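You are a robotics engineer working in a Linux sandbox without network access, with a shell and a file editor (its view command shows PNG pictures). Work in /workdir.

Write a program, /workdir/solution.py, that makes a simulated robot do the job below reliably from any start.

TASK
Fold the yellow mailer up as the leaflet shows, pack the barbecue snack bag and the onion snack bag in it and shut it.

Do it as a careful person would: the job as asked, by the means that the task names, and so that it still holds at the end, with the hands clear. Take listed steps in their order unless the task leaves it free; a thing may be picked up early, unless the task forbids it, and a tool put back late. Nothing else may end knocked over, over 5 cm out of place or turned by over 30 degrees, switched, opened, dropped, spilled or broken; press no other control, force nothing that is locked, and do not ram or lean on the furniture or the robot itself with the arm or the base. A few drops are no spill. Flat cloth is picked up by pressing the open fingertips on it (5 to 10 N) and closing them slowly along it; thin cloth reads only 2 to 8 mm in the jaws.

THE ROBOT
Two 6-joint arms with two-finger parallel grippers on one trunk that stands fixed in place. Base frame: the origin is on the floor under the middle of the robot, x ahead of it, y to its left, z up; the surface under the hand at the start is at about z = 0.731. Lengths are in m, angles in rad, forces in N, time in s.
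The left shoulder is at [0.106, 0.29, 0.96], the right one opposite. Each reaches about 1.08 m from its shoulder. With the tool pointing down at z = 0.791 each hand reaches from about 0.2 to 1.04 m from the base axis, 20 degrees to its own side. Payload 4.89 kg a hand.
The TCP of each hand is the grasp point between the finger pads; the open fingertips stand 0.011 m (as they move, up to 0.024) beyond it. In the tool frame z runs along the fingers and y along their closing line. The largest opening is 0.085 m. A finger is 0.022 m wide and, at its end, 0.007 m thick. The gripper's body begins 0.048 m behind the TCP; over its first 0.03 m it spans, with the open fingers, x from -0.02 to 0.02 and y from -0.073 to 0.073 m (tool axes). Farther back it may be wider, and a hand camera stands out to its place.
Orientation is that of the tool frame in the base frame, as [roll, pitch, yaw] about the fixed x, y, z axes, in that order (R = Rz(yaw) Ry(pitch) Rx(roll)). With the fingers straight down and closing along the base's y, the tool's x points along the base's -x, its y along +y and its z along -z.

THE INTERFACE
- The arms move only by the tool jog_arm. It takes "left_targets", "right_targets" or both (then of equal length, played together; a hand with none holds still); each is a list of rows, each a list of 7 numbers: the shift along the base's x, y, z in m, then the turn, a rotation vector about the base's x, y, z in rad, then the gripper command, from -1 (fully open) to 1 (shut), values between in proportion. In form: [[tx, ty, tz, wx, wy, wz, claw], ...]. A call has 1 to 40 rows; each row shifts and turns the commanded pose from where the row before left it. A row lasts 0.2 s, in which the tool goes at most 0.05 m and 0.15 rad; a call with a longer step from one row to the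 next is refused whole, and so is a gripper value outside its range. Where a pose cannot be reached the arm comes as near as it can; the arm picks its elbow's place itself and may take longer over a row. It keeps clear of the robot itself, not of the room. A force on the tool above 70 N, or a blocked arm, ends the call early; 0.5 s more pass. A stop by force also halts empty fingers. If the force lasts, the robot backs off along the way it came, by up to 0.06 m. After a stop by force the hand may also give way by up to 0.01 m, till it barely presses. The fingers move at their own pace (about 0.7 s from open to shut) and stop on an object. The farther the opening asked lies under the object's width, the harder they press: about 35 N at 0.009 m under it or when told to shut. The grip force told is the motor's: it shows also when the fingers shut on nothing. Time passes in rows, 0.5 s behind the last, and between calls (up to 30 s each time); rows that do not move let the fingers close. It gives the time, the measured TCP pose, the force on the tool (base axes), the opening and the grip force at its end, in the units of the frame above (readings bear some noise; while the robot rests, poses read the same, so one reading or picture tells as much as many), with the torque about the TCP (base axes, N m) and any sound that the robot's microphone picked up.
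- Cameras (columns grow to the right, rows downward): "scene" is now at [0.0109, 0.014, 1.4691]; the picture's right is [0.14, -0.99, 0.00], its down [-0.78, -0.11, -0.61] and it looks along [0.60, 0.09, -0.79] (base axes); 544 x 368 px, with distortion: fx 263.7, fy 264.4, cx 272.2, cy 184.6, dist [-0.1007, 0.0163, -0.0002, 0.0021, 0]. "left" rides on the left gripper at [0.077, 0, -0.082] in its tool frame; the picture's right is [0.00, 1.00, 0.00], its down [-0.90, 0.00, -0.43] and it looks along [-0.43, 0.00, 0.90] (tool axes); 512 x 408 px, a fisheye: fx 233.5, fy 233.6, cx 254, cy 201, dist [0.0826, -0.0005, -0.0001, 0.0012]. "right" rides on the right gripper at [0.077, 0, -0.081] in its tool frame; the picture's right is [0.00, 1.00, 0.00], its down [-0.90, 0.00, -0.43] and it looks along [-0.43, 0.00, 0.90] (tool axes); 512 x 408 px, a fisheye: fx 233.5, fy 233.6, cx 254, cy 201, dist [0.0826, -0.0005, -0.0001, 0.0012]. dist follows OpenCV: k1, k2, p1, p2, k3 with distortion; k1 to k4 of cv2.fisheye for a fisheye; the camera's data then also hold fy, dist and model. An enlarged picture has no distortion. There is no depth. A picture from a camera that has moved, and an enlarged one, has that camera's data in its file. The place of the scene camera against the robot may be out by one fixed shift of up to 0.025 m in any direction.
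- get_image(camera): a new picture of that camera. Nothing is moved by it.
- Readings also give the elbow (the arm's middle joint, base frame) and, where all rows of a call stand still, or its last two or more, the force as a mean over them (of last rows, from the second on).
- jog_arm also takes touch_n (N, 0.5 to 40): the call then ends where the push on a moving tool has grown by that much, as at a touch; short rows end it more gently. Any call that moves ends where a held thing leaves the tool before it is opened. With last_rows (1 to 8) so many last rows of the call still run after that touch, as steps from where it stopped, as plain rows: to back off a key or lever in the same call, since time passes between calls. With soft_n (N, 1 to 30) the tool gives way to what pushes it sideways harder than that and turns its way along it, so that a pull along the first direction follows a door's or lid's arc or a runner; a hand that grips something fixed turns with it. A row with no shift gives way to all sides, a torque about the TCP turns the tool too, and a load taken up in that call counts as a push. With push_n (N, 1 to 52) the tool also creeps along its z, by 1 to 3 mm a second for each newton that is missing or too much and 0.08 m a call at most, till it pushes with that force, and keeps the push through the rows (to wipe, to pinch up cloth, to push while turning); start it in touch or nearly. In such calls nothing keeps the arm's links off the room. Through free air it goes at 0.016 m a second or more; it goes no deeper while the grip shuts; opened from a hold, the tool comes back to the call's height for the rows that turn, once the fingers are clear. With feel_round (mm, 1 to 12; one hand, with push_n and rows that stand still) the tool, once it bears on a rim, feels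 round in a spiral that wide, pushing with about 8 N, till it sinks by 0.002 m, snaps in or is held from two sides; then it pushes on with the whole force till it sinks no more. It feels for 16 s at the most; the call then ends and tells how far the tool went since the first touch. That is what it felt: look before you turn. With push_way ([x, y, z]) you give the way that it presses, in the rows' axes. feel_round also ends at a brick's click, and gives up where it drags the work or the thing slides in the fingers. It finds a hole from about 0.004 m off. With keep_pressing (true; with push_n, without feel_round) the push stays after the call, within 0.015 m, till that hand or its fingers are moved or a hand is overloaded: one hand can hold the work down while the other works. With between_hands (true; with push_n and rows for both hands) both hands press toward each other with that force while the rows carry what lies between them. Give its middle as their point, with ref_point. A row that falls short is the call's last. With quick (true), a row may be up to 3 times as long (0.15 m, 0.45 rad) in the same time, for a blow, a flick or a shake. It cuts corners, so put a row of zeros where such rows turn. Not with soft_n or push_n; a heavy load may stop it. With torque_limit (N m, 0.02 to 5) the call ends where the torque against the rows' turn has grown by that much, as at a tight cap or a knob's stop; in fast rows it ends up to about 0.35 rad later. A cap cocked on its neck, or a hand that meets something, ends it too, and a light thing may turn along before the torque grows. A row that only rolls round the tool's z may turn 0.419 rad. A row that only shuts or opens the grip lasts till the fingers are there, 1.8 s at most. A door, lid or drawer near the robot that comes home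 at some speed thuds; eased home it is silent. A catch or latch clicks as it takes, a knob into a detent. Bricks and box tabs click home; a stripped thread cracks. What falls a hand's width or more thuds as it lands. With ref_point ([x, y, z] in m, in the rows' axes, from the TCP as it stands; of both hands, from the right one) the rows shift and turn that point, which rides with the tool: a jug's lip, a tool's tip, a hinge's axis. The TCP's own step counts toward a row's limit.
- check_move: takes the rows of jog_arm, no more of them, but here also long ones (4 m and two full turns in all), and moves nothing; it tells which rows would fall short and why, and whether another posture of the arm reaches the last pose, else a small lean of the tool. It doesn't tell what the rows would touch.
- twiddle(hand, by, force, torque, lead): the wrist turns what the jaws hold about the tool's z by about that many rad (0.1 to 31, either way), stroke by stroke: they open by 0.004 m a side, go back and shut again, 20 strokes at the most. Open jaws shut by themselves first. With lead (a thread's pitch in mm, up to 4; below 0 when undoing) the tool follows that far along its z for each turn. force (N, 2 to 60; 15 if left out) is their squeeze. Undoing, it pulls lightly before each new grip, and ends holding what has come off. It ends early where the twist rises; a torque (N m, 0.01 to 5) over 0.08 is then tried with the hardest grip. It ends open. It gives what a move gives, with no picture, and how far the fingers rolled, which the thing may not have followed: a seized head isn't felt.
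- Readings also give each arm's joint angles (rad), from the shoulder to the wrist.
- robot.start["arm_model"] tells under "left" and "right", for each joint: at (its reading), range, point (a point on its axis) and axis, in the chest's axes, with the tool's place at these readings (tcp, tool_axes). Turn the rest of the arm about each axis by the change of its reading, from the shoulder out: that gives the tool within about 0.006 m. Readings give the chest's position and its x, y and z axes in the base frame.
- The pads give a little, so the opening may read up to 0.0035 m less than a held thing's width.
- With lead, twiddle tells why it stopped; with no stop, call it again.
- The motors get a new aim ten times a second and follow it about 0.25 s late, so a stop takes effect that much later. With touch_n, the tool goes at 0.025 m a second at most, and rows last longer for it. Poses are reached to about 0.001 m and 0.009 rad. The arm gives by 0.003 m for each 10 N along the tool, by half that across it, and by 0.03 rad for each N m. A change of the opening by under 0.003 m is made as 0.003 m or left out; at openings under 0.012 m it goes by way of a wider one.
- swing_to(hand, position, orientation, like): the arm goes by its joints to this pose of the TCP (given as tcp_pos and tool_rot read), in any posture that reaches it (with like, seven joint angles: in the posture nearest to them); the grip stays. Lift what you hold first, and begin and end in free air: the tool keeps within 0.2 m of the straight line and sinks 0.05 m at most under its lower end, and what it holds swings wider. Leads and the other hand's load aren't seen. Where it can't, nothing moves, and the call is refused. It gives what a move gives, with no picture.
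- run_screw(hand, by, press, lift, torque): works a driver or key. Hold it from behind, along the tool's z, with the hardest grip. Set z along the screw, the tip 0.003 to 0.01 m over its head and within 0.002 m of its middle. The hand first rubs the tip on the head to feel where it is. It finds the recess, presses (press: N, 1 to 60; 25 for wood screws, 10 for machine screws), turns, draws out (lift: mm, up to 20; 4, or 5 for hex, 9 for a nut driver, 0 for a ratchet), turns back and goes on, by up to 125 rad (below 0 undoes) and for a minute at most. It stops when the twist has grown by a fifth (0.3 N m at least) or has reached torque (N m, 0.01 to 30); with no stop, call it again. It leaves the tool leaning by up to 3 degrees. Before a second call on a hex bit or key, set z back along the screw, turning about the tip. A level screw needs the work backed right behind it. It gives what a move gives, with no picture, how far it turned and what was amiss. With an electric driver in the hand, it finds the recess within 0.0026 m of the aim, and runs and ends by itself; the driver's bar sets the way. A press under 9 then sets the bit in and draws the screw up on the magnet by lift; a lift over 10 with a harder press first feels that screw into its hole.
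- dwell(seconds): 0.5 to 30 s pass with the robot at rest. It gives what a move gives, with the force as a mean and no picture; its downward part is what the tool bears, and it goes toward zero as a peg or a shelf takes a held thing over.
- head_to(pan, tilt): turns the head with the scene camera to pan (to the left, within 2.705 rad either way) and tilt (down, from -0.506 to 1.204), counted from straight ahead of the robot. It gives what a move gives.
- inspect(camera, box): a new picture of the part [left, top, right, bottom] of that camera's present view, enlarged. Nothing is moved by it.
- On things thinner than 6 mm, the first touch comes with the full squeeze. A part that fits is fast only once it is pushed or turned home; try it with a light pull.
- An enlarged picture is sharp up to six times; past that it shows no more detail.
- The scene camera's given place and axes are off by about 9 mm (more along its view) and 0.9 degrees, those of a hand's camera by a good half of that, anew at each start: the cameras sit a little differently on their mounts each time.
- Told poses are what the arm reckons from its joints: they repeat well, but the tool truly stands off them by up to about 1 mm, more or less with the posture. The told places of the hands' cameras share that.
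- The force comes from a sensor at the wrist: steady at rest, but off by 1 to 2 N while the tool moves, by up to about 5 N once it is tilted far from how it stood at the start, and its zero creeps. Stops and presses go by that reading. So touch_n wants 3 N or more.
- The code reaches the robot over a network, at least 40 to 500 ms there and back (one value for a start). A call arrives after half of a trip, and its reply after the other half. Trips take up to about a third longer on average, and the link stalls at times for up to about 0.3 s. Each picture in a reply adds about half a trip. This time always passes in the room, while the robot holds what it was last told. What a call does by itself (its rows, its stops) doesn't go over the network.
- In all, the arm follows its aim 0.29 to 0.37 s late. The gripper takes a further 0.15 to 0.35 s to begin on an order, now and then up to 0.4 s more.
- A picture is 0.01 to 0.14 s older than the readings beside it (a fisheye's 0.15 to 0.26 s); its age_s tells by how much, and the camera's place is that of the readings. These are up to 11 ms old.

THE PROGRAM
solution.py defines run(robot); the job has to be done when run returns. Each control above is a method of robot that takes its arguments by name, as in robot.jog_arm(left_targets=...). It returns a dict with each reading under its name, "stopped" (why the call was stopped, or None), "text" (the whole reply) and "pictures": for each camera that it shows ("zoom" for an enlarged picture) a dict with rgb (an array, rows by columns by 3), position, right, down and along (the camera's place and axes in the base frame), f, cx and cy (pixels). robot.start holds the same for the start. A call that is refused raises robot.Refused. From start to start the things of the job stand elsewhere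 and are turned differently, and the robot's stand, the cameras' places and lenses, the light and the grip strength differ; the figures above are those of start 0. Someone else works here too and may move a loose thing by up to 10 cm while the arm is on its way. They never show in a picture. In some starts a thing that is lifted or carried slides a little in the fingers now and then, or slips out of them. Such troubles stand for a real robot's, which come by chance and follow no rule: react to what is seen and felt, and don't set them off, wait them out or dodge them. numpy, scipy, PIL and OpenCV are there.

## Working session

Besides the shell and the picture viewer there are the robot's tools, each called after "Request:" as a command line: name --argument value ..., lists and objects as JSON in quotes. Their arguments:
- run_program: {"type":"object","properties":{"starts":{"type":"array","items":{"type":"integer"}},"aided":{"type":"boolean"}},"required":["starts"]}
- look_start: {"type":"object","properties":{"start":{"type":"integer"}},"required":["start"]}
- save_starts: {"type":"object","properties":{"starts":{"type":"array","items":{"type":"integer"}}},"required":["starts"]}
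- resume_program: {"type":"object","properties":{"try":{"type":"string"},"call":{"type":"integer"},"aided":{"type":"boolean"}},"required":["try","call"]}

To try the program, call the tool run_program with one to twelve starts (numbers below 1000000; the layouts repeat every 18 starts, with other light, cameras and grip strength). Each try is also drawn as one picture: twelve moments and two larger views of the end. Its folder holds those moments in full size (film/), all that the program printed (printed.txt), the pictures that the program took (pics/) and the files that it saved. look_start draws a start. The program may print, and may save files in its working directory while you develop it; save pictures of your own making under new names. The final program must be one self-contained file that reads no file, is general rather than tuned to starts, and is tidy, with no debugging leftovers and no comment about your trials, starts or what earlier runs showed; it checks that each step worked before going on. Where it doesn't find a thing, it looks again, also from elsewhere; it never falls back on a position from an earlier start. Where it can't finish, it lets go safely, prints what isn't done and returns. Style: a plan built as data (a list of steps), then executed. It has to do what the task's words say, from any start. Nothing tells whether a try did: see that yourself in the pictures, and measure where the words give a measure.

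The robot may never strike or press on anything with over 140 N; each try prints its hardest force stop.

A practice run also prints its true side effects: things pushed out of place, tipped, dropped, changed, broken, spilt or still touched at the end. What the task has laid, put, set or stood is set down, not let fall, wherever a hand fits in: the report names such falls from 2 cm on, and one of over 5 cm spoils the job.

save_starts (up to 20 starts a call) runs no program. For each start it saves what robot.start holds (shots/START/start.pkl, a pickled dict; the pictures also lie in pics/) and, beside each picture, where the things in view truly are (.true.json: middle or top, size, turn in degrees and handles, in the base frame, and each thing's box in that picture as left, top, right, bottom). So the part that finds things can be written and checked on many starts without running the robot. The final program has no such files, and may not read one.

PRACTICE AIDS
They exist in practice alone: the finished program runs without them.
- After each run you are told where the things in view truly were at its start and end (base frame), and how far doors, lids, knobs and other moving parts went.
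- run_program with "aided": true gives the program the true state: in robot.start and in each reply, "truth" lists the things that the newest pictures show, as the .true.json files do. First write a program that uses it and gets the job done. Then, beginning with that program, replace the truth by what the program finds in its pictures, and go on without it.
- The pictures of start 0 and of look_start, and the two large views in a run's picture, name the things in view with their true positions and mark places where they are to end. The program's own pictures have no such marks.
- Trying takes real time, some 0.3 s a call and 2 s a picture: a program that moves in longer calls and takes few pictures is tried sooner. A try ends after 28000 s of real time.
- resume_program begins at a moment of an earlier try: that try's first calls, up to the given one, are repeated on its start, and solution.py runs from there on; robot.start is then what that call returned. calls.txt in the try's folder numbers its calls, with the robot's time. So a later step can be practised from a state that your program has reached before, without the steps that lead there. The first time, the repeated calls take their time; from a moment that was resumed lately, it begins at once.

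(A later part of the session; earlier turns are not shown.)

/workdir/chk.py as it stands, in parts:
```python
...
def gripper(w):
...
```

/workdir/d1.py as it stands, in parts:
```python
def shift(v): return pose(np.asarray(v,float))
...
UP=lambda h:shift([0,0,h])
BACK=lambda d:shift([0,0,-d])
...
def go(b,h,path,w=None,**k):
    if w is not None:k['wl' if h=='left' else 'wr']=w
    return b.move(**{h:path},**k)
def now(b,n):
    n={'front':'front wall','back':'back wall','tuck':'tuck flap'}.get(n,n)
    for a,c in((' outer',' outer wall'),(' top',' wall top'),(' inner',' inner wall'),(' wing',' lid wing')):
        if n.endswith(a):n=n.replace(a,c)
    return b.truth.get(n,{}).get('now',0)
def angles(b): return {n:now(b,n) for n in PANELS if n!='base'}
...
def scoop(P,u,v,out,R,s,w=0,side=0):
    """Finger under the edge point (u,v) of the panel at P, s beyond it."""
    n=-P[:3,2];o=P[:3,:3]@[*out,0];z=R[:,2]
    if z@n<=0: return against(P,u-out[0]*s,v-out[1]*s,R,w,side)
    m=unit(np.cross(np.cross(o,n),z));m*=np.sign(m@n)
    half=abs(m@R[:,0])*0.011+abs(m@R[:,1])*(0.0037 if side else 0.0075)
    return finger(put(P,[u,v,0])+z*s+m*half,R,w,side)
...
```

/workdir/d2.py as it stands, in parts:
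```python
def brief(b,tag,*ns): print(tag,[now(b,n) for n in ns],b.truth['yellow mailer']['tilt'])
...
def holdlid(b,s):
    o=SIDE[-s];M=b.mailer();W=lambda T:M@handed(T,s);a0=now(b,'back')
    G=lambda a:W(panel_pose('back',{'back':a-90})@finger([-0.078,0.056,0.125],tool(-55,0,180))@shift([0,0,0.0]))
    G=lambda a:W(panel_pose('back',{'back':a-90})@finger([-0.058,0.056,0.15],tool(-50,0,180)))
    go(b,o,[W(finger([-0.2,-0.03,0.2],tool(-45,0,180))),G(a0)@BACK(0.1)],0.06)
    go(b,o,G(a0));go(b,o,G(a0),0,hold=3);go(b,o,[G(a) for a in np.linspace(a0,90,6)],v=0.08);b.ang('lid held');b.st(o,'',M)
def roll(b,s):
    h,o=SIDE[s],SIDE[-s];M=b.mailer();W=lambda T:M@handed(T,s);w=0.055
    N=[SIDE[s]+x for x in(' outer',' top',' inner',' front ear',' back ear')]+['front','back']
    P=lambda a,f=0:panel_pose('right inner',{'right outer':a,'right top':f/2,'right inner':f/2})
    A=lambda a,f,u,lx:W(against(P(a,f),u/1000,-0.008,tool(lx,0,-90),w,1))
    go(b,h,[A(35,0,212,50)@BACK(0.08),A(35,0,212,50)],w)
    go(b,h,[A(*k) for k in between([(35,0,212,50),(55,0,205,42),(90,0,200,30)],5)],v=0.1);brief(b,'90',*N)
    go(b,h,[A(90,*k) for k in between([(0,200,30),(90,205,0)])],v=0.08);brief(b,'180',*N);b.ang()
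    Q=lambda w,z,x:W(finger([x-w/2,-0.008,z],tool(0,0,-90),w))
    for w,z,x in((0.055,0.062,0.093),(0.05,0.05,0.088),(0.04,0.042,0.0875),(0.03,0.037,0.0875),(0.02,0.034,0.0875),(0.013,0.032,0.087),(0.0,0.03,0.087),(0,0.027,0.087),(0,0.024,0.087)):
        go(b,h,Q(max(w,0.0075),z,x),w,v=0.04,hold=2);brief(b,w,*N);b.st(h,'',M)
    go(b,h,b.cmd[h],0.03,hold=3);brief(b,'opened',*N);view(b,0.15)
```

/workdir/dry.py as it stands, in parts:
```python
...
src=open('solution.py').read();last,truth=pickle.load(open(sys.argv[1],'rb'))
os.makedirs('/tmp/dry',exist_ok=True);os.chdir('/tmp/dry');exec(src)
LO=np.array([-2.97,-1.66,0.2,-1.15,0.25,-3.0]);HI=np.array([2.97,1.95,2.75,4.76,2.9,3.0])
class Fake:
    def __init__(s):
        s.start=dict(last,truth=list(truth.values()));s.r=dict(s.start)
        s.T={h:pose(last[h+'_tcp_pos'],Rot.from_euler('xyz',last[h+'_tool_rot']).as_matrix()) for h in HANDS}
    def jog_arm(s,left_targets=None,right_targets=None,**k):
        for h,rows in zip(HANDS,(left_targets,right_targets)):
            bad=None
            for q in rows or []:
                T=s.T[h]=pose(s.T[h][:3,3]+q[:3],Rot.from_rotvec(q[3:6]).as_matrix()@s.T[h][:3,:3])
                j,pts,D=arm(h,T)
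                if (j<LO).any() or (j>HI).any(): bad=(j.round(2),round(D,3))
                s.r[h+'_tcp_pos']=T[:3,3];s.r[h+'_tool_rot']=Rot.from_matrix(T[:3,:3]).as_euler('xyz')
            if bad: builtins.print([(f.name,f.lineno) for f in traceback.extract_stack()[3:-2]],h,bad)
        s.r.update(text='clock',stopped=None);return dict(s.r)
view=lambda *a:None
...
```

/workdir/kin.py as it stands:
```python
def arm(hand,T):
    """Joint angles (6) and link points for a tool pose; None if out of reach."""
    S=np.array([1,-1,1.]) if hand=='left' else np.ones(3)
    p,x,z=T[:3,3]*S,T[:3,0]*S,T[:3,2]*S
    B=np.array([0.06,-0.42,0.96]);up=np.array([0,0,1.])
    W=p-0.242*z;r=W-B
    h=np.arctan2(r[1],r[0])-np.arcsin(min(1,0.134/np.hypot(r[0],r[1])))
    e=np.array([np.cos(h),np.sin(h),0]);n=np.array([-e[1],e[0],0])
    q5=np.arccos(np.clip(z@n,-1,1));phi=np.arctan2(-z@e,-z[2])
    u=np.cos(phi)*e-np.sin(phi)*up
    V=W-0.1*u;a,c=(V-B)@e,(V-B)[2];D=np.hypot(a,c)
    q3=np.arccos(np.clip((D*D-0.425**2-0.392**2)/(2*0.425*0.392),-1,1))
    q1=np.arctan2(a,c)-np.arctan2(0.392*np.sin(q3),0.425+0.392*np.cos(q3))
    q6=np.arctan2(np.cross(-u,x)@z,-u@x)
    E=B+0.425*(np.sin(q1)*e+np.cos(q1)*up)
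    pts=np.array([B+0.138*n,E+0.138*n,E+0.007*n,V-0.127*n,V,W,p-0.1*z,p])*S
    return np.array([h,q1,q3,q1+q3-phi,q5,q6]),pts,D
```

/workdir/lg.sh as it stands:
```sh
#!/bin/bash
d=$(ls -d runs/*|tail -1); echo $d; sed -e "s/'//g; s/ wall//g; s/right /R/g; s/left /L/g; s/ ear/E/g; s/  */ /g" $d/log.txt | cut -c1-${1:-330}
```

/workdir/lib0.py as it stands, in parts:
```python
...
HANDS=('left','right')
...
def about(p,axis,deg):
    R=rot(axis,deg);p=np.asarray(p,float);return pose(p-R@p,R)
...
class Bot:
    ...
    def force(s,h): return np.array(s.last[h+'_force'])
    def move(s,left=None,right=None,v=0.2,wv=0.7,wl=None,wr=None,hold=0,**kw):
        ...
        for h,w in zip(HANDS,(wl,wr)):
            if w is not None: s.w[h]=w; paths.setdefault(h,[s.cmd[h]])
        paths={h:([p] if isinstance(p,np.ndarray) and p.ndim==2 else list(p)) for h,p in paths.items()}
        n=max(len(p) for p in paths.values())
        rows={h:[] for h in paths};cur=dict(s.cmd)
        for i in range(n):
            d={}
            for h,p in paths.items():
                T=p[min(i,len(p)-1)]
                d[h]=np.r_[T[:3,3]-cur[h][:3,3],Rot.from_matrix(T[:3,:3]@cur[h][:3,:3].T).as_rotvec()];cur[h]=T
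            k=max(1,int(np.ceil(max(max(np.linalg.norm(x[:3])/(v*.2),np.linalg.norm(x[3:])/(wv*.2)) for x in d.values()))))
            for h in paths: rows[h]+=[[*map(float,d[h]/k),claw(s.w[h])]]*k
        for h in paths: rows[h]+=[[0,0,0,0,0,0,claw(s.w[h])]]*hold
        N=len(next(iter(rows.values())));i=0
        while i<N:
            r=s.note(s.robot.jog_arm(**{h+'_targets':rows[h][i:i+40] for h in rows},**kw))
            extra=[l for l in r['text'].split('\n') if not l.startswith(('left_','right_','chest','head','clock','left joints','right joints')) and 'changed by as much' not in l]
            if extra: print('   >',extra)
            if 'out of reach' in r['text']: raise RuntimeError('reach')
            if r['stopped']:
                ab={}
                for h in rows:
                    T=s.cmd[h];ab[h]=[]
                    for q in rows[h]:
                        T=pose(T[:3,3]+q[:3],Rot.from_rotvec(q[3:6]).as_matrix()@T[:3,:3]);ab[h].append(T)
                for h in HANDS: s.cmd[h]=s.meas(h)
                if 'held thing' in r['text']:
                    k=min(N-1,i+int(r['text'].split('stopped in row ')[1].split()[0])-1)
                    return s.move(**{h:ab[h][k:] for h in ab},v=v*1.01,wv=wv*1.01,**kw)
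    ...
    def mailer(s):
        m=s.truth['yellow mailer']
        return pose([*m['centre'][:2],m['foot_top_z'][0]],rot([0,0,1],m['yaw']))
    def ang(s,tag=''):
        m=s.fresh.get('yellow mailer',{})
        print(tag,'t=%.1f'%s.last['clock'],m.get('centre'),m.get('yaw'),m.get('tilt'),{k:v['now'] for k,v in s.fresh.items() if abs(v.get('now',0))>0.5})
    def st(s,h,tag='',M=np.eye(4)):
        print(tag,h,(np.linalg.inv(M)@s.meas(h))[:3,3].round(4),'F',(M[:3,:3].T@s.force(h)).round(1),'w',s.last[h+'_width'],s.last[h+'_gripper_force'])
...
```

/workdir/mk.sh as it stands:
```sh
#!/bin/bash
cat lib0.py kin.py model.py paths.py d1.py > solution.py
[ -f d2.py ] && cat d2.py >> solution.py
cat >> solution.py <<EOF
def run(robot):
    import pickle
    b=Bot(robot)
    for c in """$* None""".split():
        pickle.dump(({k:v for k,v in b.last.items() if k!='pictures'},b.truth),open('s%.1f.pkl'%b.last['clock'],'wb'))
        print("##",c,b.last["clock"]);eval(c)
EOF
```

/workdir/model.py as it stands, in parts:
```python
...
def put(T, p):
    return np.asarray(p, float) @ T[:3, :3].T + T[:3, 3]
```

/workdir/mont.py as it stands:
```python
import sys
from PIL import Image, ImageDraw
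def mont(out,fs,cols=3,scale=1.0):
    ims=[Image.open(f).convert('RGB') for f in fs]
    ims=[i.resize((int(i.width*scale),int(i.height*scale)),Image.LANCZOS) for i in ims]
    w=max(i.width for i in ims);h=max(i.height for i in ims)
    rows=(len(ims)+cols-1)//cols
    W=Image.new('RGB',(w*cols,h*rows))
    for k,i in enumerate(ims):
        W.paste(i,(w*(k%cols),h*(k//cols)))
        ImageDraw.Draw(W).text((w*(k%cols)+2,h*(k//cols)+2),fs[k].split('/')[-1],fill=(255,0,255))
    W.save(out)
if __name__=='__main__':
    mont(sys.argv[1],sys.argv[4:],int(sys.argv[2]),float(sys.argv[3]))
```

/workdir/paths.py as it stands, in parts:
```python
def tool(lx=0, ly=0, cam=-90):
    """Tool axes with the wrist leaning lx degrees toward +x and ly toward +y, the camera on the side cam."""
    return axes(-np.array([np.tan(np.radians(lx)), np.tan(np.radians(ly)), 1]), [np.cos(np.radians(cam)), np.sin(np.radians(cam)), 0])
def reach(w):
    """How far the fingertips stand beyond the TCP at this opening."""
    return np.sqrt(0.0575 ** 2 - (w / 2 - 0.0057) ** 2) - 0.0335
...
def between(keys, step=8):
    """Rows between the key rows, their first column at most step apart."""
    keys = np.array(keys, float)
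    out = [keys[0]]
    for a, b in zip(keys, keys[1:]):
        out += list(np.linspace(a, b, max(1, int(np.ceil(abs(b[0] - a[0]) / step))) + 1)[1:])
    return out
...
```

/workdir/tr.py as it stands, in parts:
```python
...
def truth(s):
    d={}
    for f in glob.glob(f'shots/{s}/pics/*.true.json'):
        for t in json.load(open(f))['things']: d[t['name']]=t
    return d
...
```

```bash
cd /workdir && ./lg.sh; d=$(ls -d runs/*|tail -1); python3 mont.py pics/m.png 2 1.0 $d/pics/*zoom.png
```

```text
runs/023_start13
## leave(b,1) 273.4
view t=273.4 [0.618, 0.109, 0.728] -131.0 0 {Rinner: 6.3, front: 89.8, LfrontE: 82.0, Rtop: 6.8, Router: 84.8, RfrontE: 89.2, RbackE: 86.7, LbackE: 76.2, back: 60.6}
carried t=281.7 [0.607, 0.109, 0.728] -96.0 0 {front: 89.4, LfrontE: 82.0, LbackE: 76.2, RfrontE: 85.4, back: 60.6, Router: 35.8, RbackE: 74.8, lid: 0.7, Rtop: 1.3}
[[1.e+00 8.e-04]
 [0.e+00 1.e-04]]
Lt=285.0 [0.607, 0.11, 0.728] -97.0 0 {LfrontE: 82.0, front: 73.4, LbackE: 76.2, back: 60.4, RfrontE: 80.9, lid: 0.6, RbackE: 74.8, Router: 35.8, tuck flap: 1.0}
## holdlid(b,1) 285.0
lid held t=295.0 [0.601, 0.112, 0.728] -97.0 0 {lid: 5.2, tuck flap: 1.0, LbackE: 76.2, back: 84.9, LfrontE: 82.0, front: 73.0, RbackE: 74.8, RfrontE: 80.8}
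 L[-0.0763 0.0556 0.1655] F [-0.4 0.2 -1.1] w 0.002 14.8
## roll(b,1) 295.0
90 [56.4, 1.8, 1.6, 80.8, 83.9, 73.0, 84.2] 0
180 [79.6, 9.7, 9.2, 85.7, 88.1, 71.5, 85.3] 0
 t=303.7 [0.601, 0.111, 0.728] -97.0 0 {Rinner: 9.2, Rtop: 9.7, Router: 79.6, RfrontE: 85.7, RbackE: 88.1, lid: 4.8, tuck flap: 1.0, front: 71.5, back: 85.3, LbackE: 76.2, LfrontE: 82.0}
0.055 [82.3, 14.4, 4.2, 86.7, 88.5, 71.4, 85.6] 0
 R[ 0.0658 -0.0072 0.0963] F [ 4.8 -0.4 33.1] w 0.0585 7.7
0.05 [80.3, 110.5, -89.4, 85.9, 88.4, 71.3, 86.3] 0
 R[ 0.0643 -0.0068 0.0901] F [ 7.8 -3.2 44.5] w 0.0571 15.6
0.04 [72.6, 125.8, -95.1, 83.0, 87.6, 71.3, 86.6] 0
 R[ 0.0712 -0.0069 0.0868] F [15.4 -5.6 48.4] w 0.0591 21.0
0.03 [60.4, 147.2, -100.8, 80.8, 86.3, 71.3, 86.9] 1
 R[ 0.0793 -0.0063 0.078 ] F [23.9 -2.9 42.2] w 0.0655 21.4
0.02 [47.9, 156.6, -97.4, 80.8, 85.5, 71.3, 88.1] 2
 R[ 0.0865 -0.0067 0.0687] F [26.8 -1.4 28.5] w 0.0652 21.0
0.013 [43.6, 158.6, -95.4, 80.8, 85.7, 71.3, 88.8] 2
 R[ 0.0893 -0.0071 0.0652] F [27. -3.6 24.6] w 0.0644 21.5
0.0 [37.3, 157.4, -89.7, 80.8, 88.4, 71.3, 91.9] 3
 R[ 0.0916 -0.0077 0.0601] F [26. -6.5 18.5] w 0.0588 21.1
0 [32.8, 158.3, -86.0, 80.7, 88.4, 71.3, 91.8] 4
 R[ 0.0922 -0.0079 0.0553] F [25.2 -6.8 15.1] w 0.0571 20.6
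0 [29.2, 162.0, -86.1, 76.8, 88.3, 71.3, 91.9] 4
 R[ 0.0933 -0.0092 0.0516] F [30.4 -7.9 15.1] w 0.0529 18.9
opened [27.8, 167.5, -53.4, 75.4, 88.3, 71.4, 91.9] 4
view t=321.0 [0.615, 0.136, 0.734] -103.0 4 {Rinner: -53.4, Router: 27.8, Rtop: 167.5, Llid wing: 4.3, RfrontE: 75.4, RbackE: 88.3, lid: 1.7, tuck flap: 1.0, LbackE: 76.2, front: 71.4, back: 91.9, LfrontE: 81.9}
## None 321.0
```

View /workdir/pics/m.png

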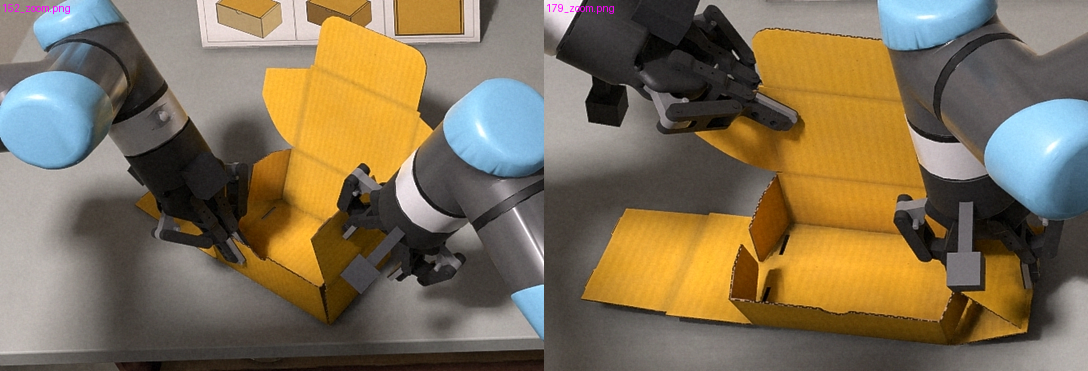

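```bash
cd /workdir && grep -E " (295.0) s" runs/023_start13/calls.txt | cut -c1-40; python3 - <<'E'
s=open('d2.py').read()
s=s.replace("go(b,h,[A(35,0,212,50)@BACK(0.08),A(35,0,212,50)],w)","""a0=now(b,N[0])-9;T=A(a0,0,216,50);out=shift(M[:3,0]*s*0.045)@T
    go(b,h,[UP(0.1)@out,out,T],w)""").replace("[(35,0,212,50),(55,0,205,42)","[(a0,0,216,50),(55,0,205,42)")
s+='''
def more(b):
    view(b);M=b.mailer();go(b,'left',M@about([0,0.056,0],[1,0,0],5)@np.linalg.inv(M)@b.cmd['left'],v=0.05);b.ang('more')
'''
open('d2.py','w').write(s)
E
./mk.sh 'more(b) roll(b,1)'; python3 dry.py runs/023_start13/s295.0.pkl
```

```text
124 295.0 s jog_arm
dry run done
```

Request:
resume_program --try "023_start13" --call 124 --aided true

```text
start 13: the program ran to its end; ended at 328 s after 18 calls; force stops 2, the hardest at 105 N; side effects: order lid is still touched; order right dust is still touched; order left dust is still touched; order right side is still touched; order right roll is still touched; order right inner is still touched; picture: runs/024_start13/film.png
truly, at the start (base frame, m): yellow mailer middle [0.649, 0.031, 0.727], turned -105.0 degrees; barbecue snack bag middle [0.675, -0.269, 0.793], turned 85.0 degrees; yellow mailer inside top [0.653, 0.03, 0.728], turned -105.0 degrees; onion snack bag middle [0.609, -0.263, 0.793], turned 85.0 degrees; bag spout middle [0.771, -0.448, 0.759], turned -96.0 degrees; yellow mailer left front ear middle [0.589, 0.158, 0.727], turned to -0.0 degrees (shut 90.0, open 0.0); yellow mailer front wall middle [0.561, 0.054, 0.727], turned to 0.0 degrees (shut 90.0, open 0.0); wooden bag holder middle [0.642, -0.266, 0.75], turned 85.0 degrees; spacer sleeve middle [0.818, -0.523, 0.794], turned -96.0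 degrees; yellow mailer left outer wall middle [0.68, 0.149, 0.727], turned to -0.0 degrees (shut 90.0, open 0.0); yellow mailer left wall top middle [0.689, 0.186, 0.727], turned to 0.0 degrees (shut 90.0, open 0.0); yellow mailer left inner wall middle [0.699, 0.222, 0.727], turned to 0.0 degrees (shut 90.0, open 0.0); yellow mailer right front ear middle [0.535, -0.051, 0.727], turned to -0.0 degrees (shut 90.0, open 0.0); yellow mailer left back ear middle [0.764, 0.113, 0.727], turned to 0.0 degrees (shut 90.0, open 0.0); yellow mailer right inner wall middle [0.599, -0.161, 0.727], turned to 0.0 degrees (shut 90.0, open 0.0); yellow mailer back wall middle [0.738, 0.008, 0.727], turned to -0.0 degrees (shut 90.0, open 0.0)
truly, at the end (base frame, m): yellow mailer middle [0.607, 0.13, 0.734], turned -100.0 degrees; barbecue snack bag middle [0.675, -0.269, 0.793], turned 85.0 degrees; yellow mailer inside top [0.61, 0.13, 0.735], turned -100.0 degrees; onion snack bag middle [0.609, -0.263, 0.793], turned 84.0 degrees; yellow mailer right inner wall middle [0.584, -0.004, 0.797], turned to -92.6 degrees (shut 90.0, open 0.0); yellow mailer right outer wall middle [0.587, 0.015, 0.745], turned to 33.9 degrees (shut 90.0, open 0.0); yellow mailer right wall top middle [0.582, -0.013, 0.763], turned to 163.6 degrees (shut 90.0, open 0.0); yellow mailer right front ear middle [0.548, 0.049, 0.768], turned to 80.8 degrees (shut 90.0, open 0.0); yellow mailer left lid wing middle [0.668, 0.217, 0.867], turned to 3.0 degrees (shut 90.0, open 0.0); yellow mailer right back ear middle [0.622, 0.04, 0.761], turned to 88.3 degrees (shut 90.0, open 0.0); yellow mailer lid middle [0.652, 0.113, 0.86], turned to 4.4 degrees (shut 90.0, open 0.0); yellow mailer right lid wing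 middle [0.636, 0.01, 0.853], turned to -2.6 degrees (shut 90.0, open 0.0); yellow mailer tuck flap middle [0.643, 0.109, 0.947], turned to -1.5 degrees (shut 90.0, open 0.0); yellow mailer front wall middle [0.54, 0.139, 0.767], turned to 71.3 degrees (shut 90.0, open 0.0); yellow mailer back wall middle [0.66, 0.119, 0.77], turned to 91.8 degrees (shut 90.0, open 0.0); yellow mailer left back ear middle [0.651, 0.211, 0.773], turned to 76.2 degrees (shut 90.0, open 0.0)
truly, parts that move: yellow mailer left front ear turns from 90 (shut) to 0 (open) degrees: -0 at the start, -0 to 82 on the way, 82 at the end; yellow mailer front wall turns from 90 (shut) to 0 (open) degrees: 0 at the start, 0 to 89.9 on the way, 71.3 at the end; yellow mailer left outer wall turns from 90 (shut) to 0 (open) degrees: -0 at the start, -0 to 0.2 on the way, 0.2 at the end; yellow mailer left wall top turns from 90 (shut) to 0 (open) degrees: 0 at the start, 0 to 0.5 on the way, 0.5 at the end; yellow mailer left inner wall turns from 90 (shut) to 0 (open) degrees: 0 at the start, 0 to 0.1 on the way, 0.1 at the end; yellow mailer right front ear turns from 90 (shut) to 0 (open) degrees: -0 at the start, -0 to 89.2 on the way, 80.8 at the end; yellow mailer left back ear turns from 90 (shut) to 0 (open) degrees: 0 at the start, 0 to 76.2 on the way, 76.2 at the end; yellow mailer right inner wall turns from 90 (shut) to 0 (open) degrees: 0 at the start, -109.4 to 8.2 on the way, -92.6 at the end
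```

```bash
cd /workdir && ./lg.sh; d=$(ls -d runs/*|tail -1); python3 mont.py pics/m.png 2 1.0 $d/pics/*zoom.png
```

```text
runs/024_start13
## more(b) 295.0
view t=295.0 [0.6, 0.112, 0.728] -97.0 0 {lid: 5.1, tuck flap: 1.0, LbackE: 76.2, back: 84.9, LfrontE: 82.0, front: 73.0, RbackE: 74.9}
more t=296.4 [0.597, 0.112, 0.728] -97.0 0 {lid: 8.0, tuck flap: 1.0, LbackE: 76.2, back: 86.8, LfrontE: 82.0, front: 73.0, RbackE: 74.0}
## roll(b,1) 296.4
 > [stops so far: 1, the hardest at 82 N, stopped in row 10 (Rhand): the force on the tool passed its limit at 82 N (the readings are from after the stop); the commanded pose is now the measured one]
 > [stops so far: 2, the hardest at 105 N, stopped in row 4 (Rhand): the force on the tool passed its limit at 105 N (the readings are from after the stop); the commanded pose is now the measured one]
90 [18.9, 1.1, 1.1, 0, 74.0, 73.0, 86.9] 0
 > [stops so far: 2, the hardest at 105 N]
180 [79.6, 9.2, 8.2, 85.7, 88.8, 71.5, 88.7] 0
 t=305.6 [0.599, 0.112, 0.728] -97.0 0 {Rinner: 8.2, Rtop: 9.2, Router: 79.6, RfrontE: 85.7, Rlid wing: -1.6, RbackE: 88.8, lid: 6.1, tuck flap: -1.3, front: 71.5, back: 88.7, LbackE: 76.2}
 > [stops so far: 2, the hardest at 105 N]
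0.055 [82.0, 13.0, 4.7, 86.6, 88.9, 71.4, 88.6] 0
 R[ 0.0656 -0.0072 0.0961] F [ 4.4 -2.7 29.6] w 0.0588 8.3
 > [stops so far: 2, the hardest at 105 N]
0.05 [81.9, 118.2, -101.8, 86.5, 88.9, 71.3, 88.9] 0
 R[ 0.0638 -0.0067 0.0898] F [ 6.3 -1.2 39.2] w 0.0577 14.1
 > [stops so far: 2, the hardest at 105 N]
0.04 [76.6, 131.5, -109.4, 84.5, 88.6, 71.3, 89.1] 1
 R[ 0.0695 -0.0063 0.0876] F [12.9 -0.4 54.5] w 0.0577 20.3
 > [stops so far: 2, the hardest at 105 N]
0.03 [59.1, 152.0, -104.6, 80.8, 88.0, 71.3, 90.1] 1
 R[ 0.0789 -0.0062 0.0766] F [23.5 -2.8 38.8] w 0.0675 21.1
 > [stops so far: 2, the hardest at 105 N]
0.02 [51.2, 157.4, -102.2, 80.8, 87.9, 71.3, 90.6] 2
 R[ 0.0851 -0.0064 0.0707] F [25.7 -3.4 31.8] w 0.0672 21.0
 > [stops so far: 2, the hardest at 105 N]
0.013 [46.6, 159.6, -100.0, 80.8, 88.0, 71.3, 90.9] 2
 R[ 0.0885 -0.0067 0.067 ] F [25.4 -3.6 25.8] w 0.0664 21.0
 > [stops so far: 2, the hardest at 105 N]
0.0 [40.7, 160.9, -97.0, 80.8, 88.5, 71.3, 91.8] 3
 R[ 0.092 -0.0068 0.0625] F [27.3 -2.8 22.6] w 0.0616 20.6
 > [stops so far: 2, the hardest at 105 N]
0 [39.2, 162.5, -96.5, 80.8, 88.5, 71.3, 91.8] 3
 R[ 0.0918 -0.0068 0.0606] F [29.1 -4.7 23.5] w 0.0627 21.4
 > [stops so far: 2, the hardest at 105 N]
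0 [35.3, 164.5, -93.8, 80.8, 88.4, 71.3, 91.8] 3
 R[ 0.0925 -0.0068 0.056 ] F [30.5 -4.3 20.8] w 0.0644 20.6
 > [stops so far: 2, the hardest at 105 N]
opened [34.0, 163.6, -92.5, 80.8, 88.3, 71.3, 91.8] 4
view t=327.6 [0.607, 0.13, 0.734] -100.0 4 {Rinner: -92.6, Router: 33.9, Rtop: 163.6, RfrontE: 80.8, Llid wing: 3.0, RbackE: 88.3, lid: 4.4, Rlid wing: -2.5, tuck flap: -1.5, front: 71.3, back: 91.8, LbackE: 76.2}
## None 327.6
```

```bash
cd /workdir && python3 - <<'E'
s=open('dry.py').read()
s=s.replace("os.makedirs","c=open('chk.py').read();src+=c[c.index('def grid'):]\nfrom scipy.spatial import cKDTree\nimport functools\nos.makedirs")
s=s.replace("class Fake:","""@functools.lru_cache(None)
def cloud(w): return np.vstack(list(gripper(w).values()))[::3]
def links(h,T):
    p=arm(h,T)[1];return np.vstack([np.linspace(p[i],p[i+1],8) for i in(2,3,4)])
class Fake:""")
s=s.replace("""        s.r.update(text""","""        s.r.update(text""").replace("                s.r[h+'_tcp_pos']=","""                w=round((1-q[6])*0.0425,3);s.r[h+'_width']=w;P=put(T,cloud(w));Q=put(np.linalg.inv(E),P)
                d=np.maximum(Q[:,2],-Q[:,1]).min()
                if d<-0.0085 or (d<0.003 and np.linalg.norm(q[:3])>0.018 and q[2]<=0): bad=('table',round(d,4))
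                L=put(np.linalg.inv(E),links(h,T))
                if np.hypot(np.maximum(L[:,2],0),np.minimum(L[:,1],0)).min()<0.075: bad='arm-table'
                H=truth.get('wooden bag holder')
                if H and ((np.linalg.norm(P[:,:2]-H['centre'][:2],axis=1)<0.08)&(Q[:,2]<0.055)).any(): bad='holder'
                o=HANDS[1-HANDS.index(h)]
                if not(left_targets and right_targets):
                    if np.linalg.norm(T[:3,3]-s.T[o][:3,3])<0.3:
                        d=cKDTree(P).query(put(s.T[o],cloud(round(s.r[o+'_width'],3)))[::3],distance_upper_bound=0.02)[0].min()
                        if d<0.012: bad=('hands',round(d,4))
                    d=cKDTree(links(h,T)).query(links(o,s.T[o]))[0].min()
                    if d<0.125: bad=('arms',round(d,3))
                s.r[h+'_tcp_pos']=""")
open('dry.py','w').write(s)
s=open('lib0.py').read()
s=s.replace("raise RuntimeError('reach')\n","raise RuntimeError('reach')\n            if 'its limit' in r['text'] or max(np.linalg.norm(s.force(h)) for h in HANDS)>30: s.ang('force');raise RuntimeError('force')\n")
open('lib0.py','w').write(s)
s=open('d2.py').read()
a=s.index("    a0=now(b,N[0])-9");z=s.index("brief(b,'90'")
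s=s[:a]+"""    a0=now(b,N[0])-3;S=lambda a:W(scoop(P(a),0.2325,-0.008,(1,0),tool(35,0,-90),0.026,w,1));out=shift(M[:3,0]*s*0.03)@S(a0)
    go(b,h,[UP(0.1)@out,out],w)
    go(b,h,[S(a) for a in np.linspace(a0,55,5)]+[A(*k) for k in between([(60,0,205,35),(90,0,200,30)],5)],v=0.1);"""+s[z:]
open('d2.py','w').write(s)
E
./mk.sh 'more(b) roll(b,1)'; python3 dry.py runs/023_start13/s295.0.pkl
```

```text
dry run done
```

Request:
resume_program --try "023_start13" --call 124 --aided true

```text
start 13: the program crashed; ended at 299 s after 4 calls; force stops 1, the hardest at 244 N; side effects: order lid is still touched; order left dust is still touched; order onion is still touched; picture: runs/025_start13/film.png
truly, at the start (base frame, m): yellow mailer middle [0.649, 0.031, 0.727], turned -105.0 degrees; barbecue snack bag middle [0.675, -0.269, 0.793], turned 85.0 degrees; yellow mailer inside top [0.653, 0.03, 0.728], turned -105.0 degrees; onion snack bag middle [0.609, -0.263, 0.793], turned 85.0 degrees; bag spout middle [0.771, -0.448, 0.759], turned -96.0 degrees; yellow mailer left front ear middle [0.589, 0.158, 0.727], turned to -0.0 degrees (shut 90.0, open 0.0); yellow mailer front wall middle [0.561, 0.054, 0.727], turned to 0.0 degrees (shut 90.0, open 0.0); wooden bag holder middle [0.642, -0.266, 0.75], turned 85.0 degrees; spacer sleeve middle [0.818, -0.523, 0.794], turned -96.0 degrees; yellow mailer left outer wall middle [0.68, 0.149, 0.727], turned to -0.0 degrees (shut 90.0, open 0.0); yellow mailer left wall top middle [0.689, 0.186, 0.727], turned to 0.0 degrees (shut 90.0, open 0.0); yellow mailer left inner wall middle [0.699, 0.222, 0.727], turned to 0.0 degrees (shut 90.0, open 0.0); yellow mailer right front ear middle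 [0.535, -0.051, 0.727], turned to -0.0 degrees (shut 90.0, open 0.0); yellow mailer left back ear middle [0.764, 0.113, 0.727], turned to 0.0 degrees (shut 90.0, open 0.0); yellow mailer right inner wall middle [0.599, -0.161, 0.727], turned to 0.0 degrees (shut 90.0, open 0.0); yellow mailer back wall middle [0.738, 0.008, 0.727], turned to -0.0 degrees (shut 90.0, open 0.0)
truly, at the end (base frame, m): yellow mailer middle [0.597, 0.112, 0.728], turned -97.0 degrees; barbecue snack bag middle [0.675, -0.269, 0.793], turned 85.0 degrees; yellow mailer inside top [0.601, 0.111, 0.729], turned -97.0 degrees; onion snack bag middle [0.611, -0.263, 0.793], turned 84.0 degrees; yellow mailer left lid wing middle [0.664, 0.209, 0.855], turned to 0.1 degrees (shut 90.0, open 0.0); yellow mailer lid middle [0.651, 0.105, 0.855], turned to 7.8 degrees (shut 90.0, open 0.0); yellow mailer tuck flap middle [0.643, 0.106, 0.942], turned to 1.0 degrees (shut 90.0, open 0.0); yellow mailer right inner wall middle [0.572, -0.078, 0.765], turned to 1.1 degrees (shut 90.0, open 0.0); wooden bag holder middle [0.642, -0.266, 0.75], turned 85.0 degrees; yellow mailer left back ear middle [0.641, 0.196, 0.763], turned to 76.2 degrees (shut 90.0, open 0.0); yellow mailer right wall top middle [0.577, -0.043, 0.752], turned to 1.1 degrees (shut 90.0, open 0.0); yellow mailer back wall middle [0.654, 0.105, 0.764], turned to 86.9 degrees (shut 90.0, open 0.0); yellow mailer left front ear middle [0.565, 0.204, 0.768], turned to 82.0 degrees (shut 90.0, open 0.0); yellow mailer right outer wall middle [0.581, -0.007, 0.739], turned to 18.7 degrees (shut 90.0, open 0.0); yellow mailer left outer wall middle [0.612, 0.233, 0.728], turned to 0.2 degrees (shut 90.0, open 0.0); yellow mailer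 right lid wing middle [0.638, 0.001, 0.855], turned to 0.1 degrees (shut 90.0, open 0.0)
truly, parts that move: yellow mailer left front ear turns from 90 (shut) to 0 (open) degrees: -0 at the start, -0 to 82 on the way, 82 at the end; yellow mailer front wall turns from 90 (shut) to 0 (open) degrees: 0 at the start, 0 to 73 on the way, 73 at the end; yellow mailer left outer wall turns from 90 (shut) to 0 (open) degrees: -0 at the start, -0 to 0.2 on the way, 0.2 at the end; yellow mailer left wall top turns from 90 (shut) to 0 (open) degrees: 0 at the start, 0 to 0.5 on the way, 0.5 at the end; yellow mailer left inner wall turns from 90 (shut) to 0 (open) degrees: 0 at the start, 0 to 0.1 on the way, 0.1 at the end; yellow mailer right front ear turns from 90 (shut) to 0 (open) degrees: -0 at the start, -0 to -0 on the way, -0 at the end; yellow mailer left back ear turns from 90 (shut) to 0 (open) degrees: 0 at the start, 0 to 76.2 on the way, 76.2 at the end; yellow mailer right inner wall turns from 90 (shut) to 0 (open) degrees: 0 at the start, 0 to 1.1 on the way, 1.1 at the end
Traceback (most recent call last):
  File "solution.py", line 359, in run
    print("##",c,b.last["clock"]);eval(c)
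                                  ~~~~^^^
  File "<string>", line 1, in <module>
  File "solution.py", line 344, in roll
    go(b,h,[UP(0.1)@out,out],w)
    ~~^^^^^^^^^^^^^^^^^^^^^^^^^
  File "solution.py", line 170, in go
    return b.move(**{h:path},**k)
           ~~~~~~^^^^^^^^^^^^^^^^
  File "solution.py", line 55, in move
    if 'its limit' in r['text'] or max(np.linalg.norm(s.force(h)) for h in HANDS)>30: s.ang('force');raise RuntimeError('force')
                                                                                                     ^^^^^^^^^^^^^^^^^^^^^^^^^^^
RuntimeError: force
```

```bash
cd /workdir && ./lg.sh; d=$(ls -d runs/*|tail -1); python3 mont.py pics/m.png 2 1.0 $d/pics/*zoom.png
```

```text
runs/025_start13
## more(b) 295.0
view t=295.0 [0.6, 0.112, 0.728] -97.0 0 {lid: 5.1, tuck flap: 1.0, LbackE: 76.2, back: 84.9, LfrontE: 82.0, front: 73.0, RbackE: 74.9}
more t=296.4 [0.597, 0.112, 0.728] -97.0 0 {lid: 8.0, tuck flap: 1.0, LbackE: 76.2, back: 86.8, LfrontE: 82.0, front: 73.0, RbackE: 74.0}
## roll(b,1) 296.4
 > [stops so far: 1, the hardest at 244 N, stopped in row 9 (Rhand): the force on the tool passed its limit at 244 N (the readings are from after the stop); the commanded pose is now the measured one]
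force t=298.9 [0.597, 0.112, 0.728] -97.0 0 {lid: 7.8, tuck flap: 1.0, Rinner: 1.1, LbackE: 76.2, Rtop: 1.1, back: 86.9, LfrontE: 82.0, Router: 18.7}
```

```bash
cd /workdir && grep -E " (285.0) s" runs/023_start13/calls.txt | cut -c1-40; python3 - <<'E'
s=open('lib0.py').read()
s=s.replace("                T=p[min(i,len(p)-1)]\n","""                T=p[min(i,len(p)-1)]
                w=s.w[h];Q=put(np.linalg.inv(E)@T,[(a*x,c*y,z) for a in(1,-1) for c in(1,-1) for x,y,z in((.011,w/2+.0075,reach(w)),(.014,w/2+.032,reach(w)-.048),(.014,.07,-.06))]+[(.1,0,-.08)])
                if np.maximum(Q[:,2],-Q[:,1]-0.003).min()<(-0.009 if v<0.075 or T[2,3]>cur[h][2,3] else 0.002): raise RuntimeError('floor')
""")
s=s.replace("if not l.startswith(('left_'","if not l.startswith(('stops so far: 2','left_'")
open('lib0.py','w').write(s)
s=open('d1.py').read()
s=s.replace("return b.truth.get(n,{}).get('now',0)","return b.truth.get(n,{}).get('now',np.nan)")
open('d1.py','w').write(s)
s=open('d2.py').read()
s=s.replace("go(b,o,[G(a) for a in np.linspace(a0,90,6)],v=0.08);b.ang('lid held');b.st(o,'',M)","b.ang('lid held');b.stand=[G(a) for a in np.linspace(a0,92,6)]")
s=s.replace("brief(b,'90',*N)\n","brief(b,'90',*N)\n    go(b,o,b.stand,v=0.08);brief(b,'stood',*N);b.ang()\n")
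s=s.replace("a0=now(b,N[0])-3;","a0=33;")
open('d2.py','w').write(s)
E
./mk.sh 'view(b) holdlid(b,1) roll(b,1)'; python3 dry.py runs/023_start13/s285.0.pkl
```

```text
120 285.0 s jog_arm
dry run done
```

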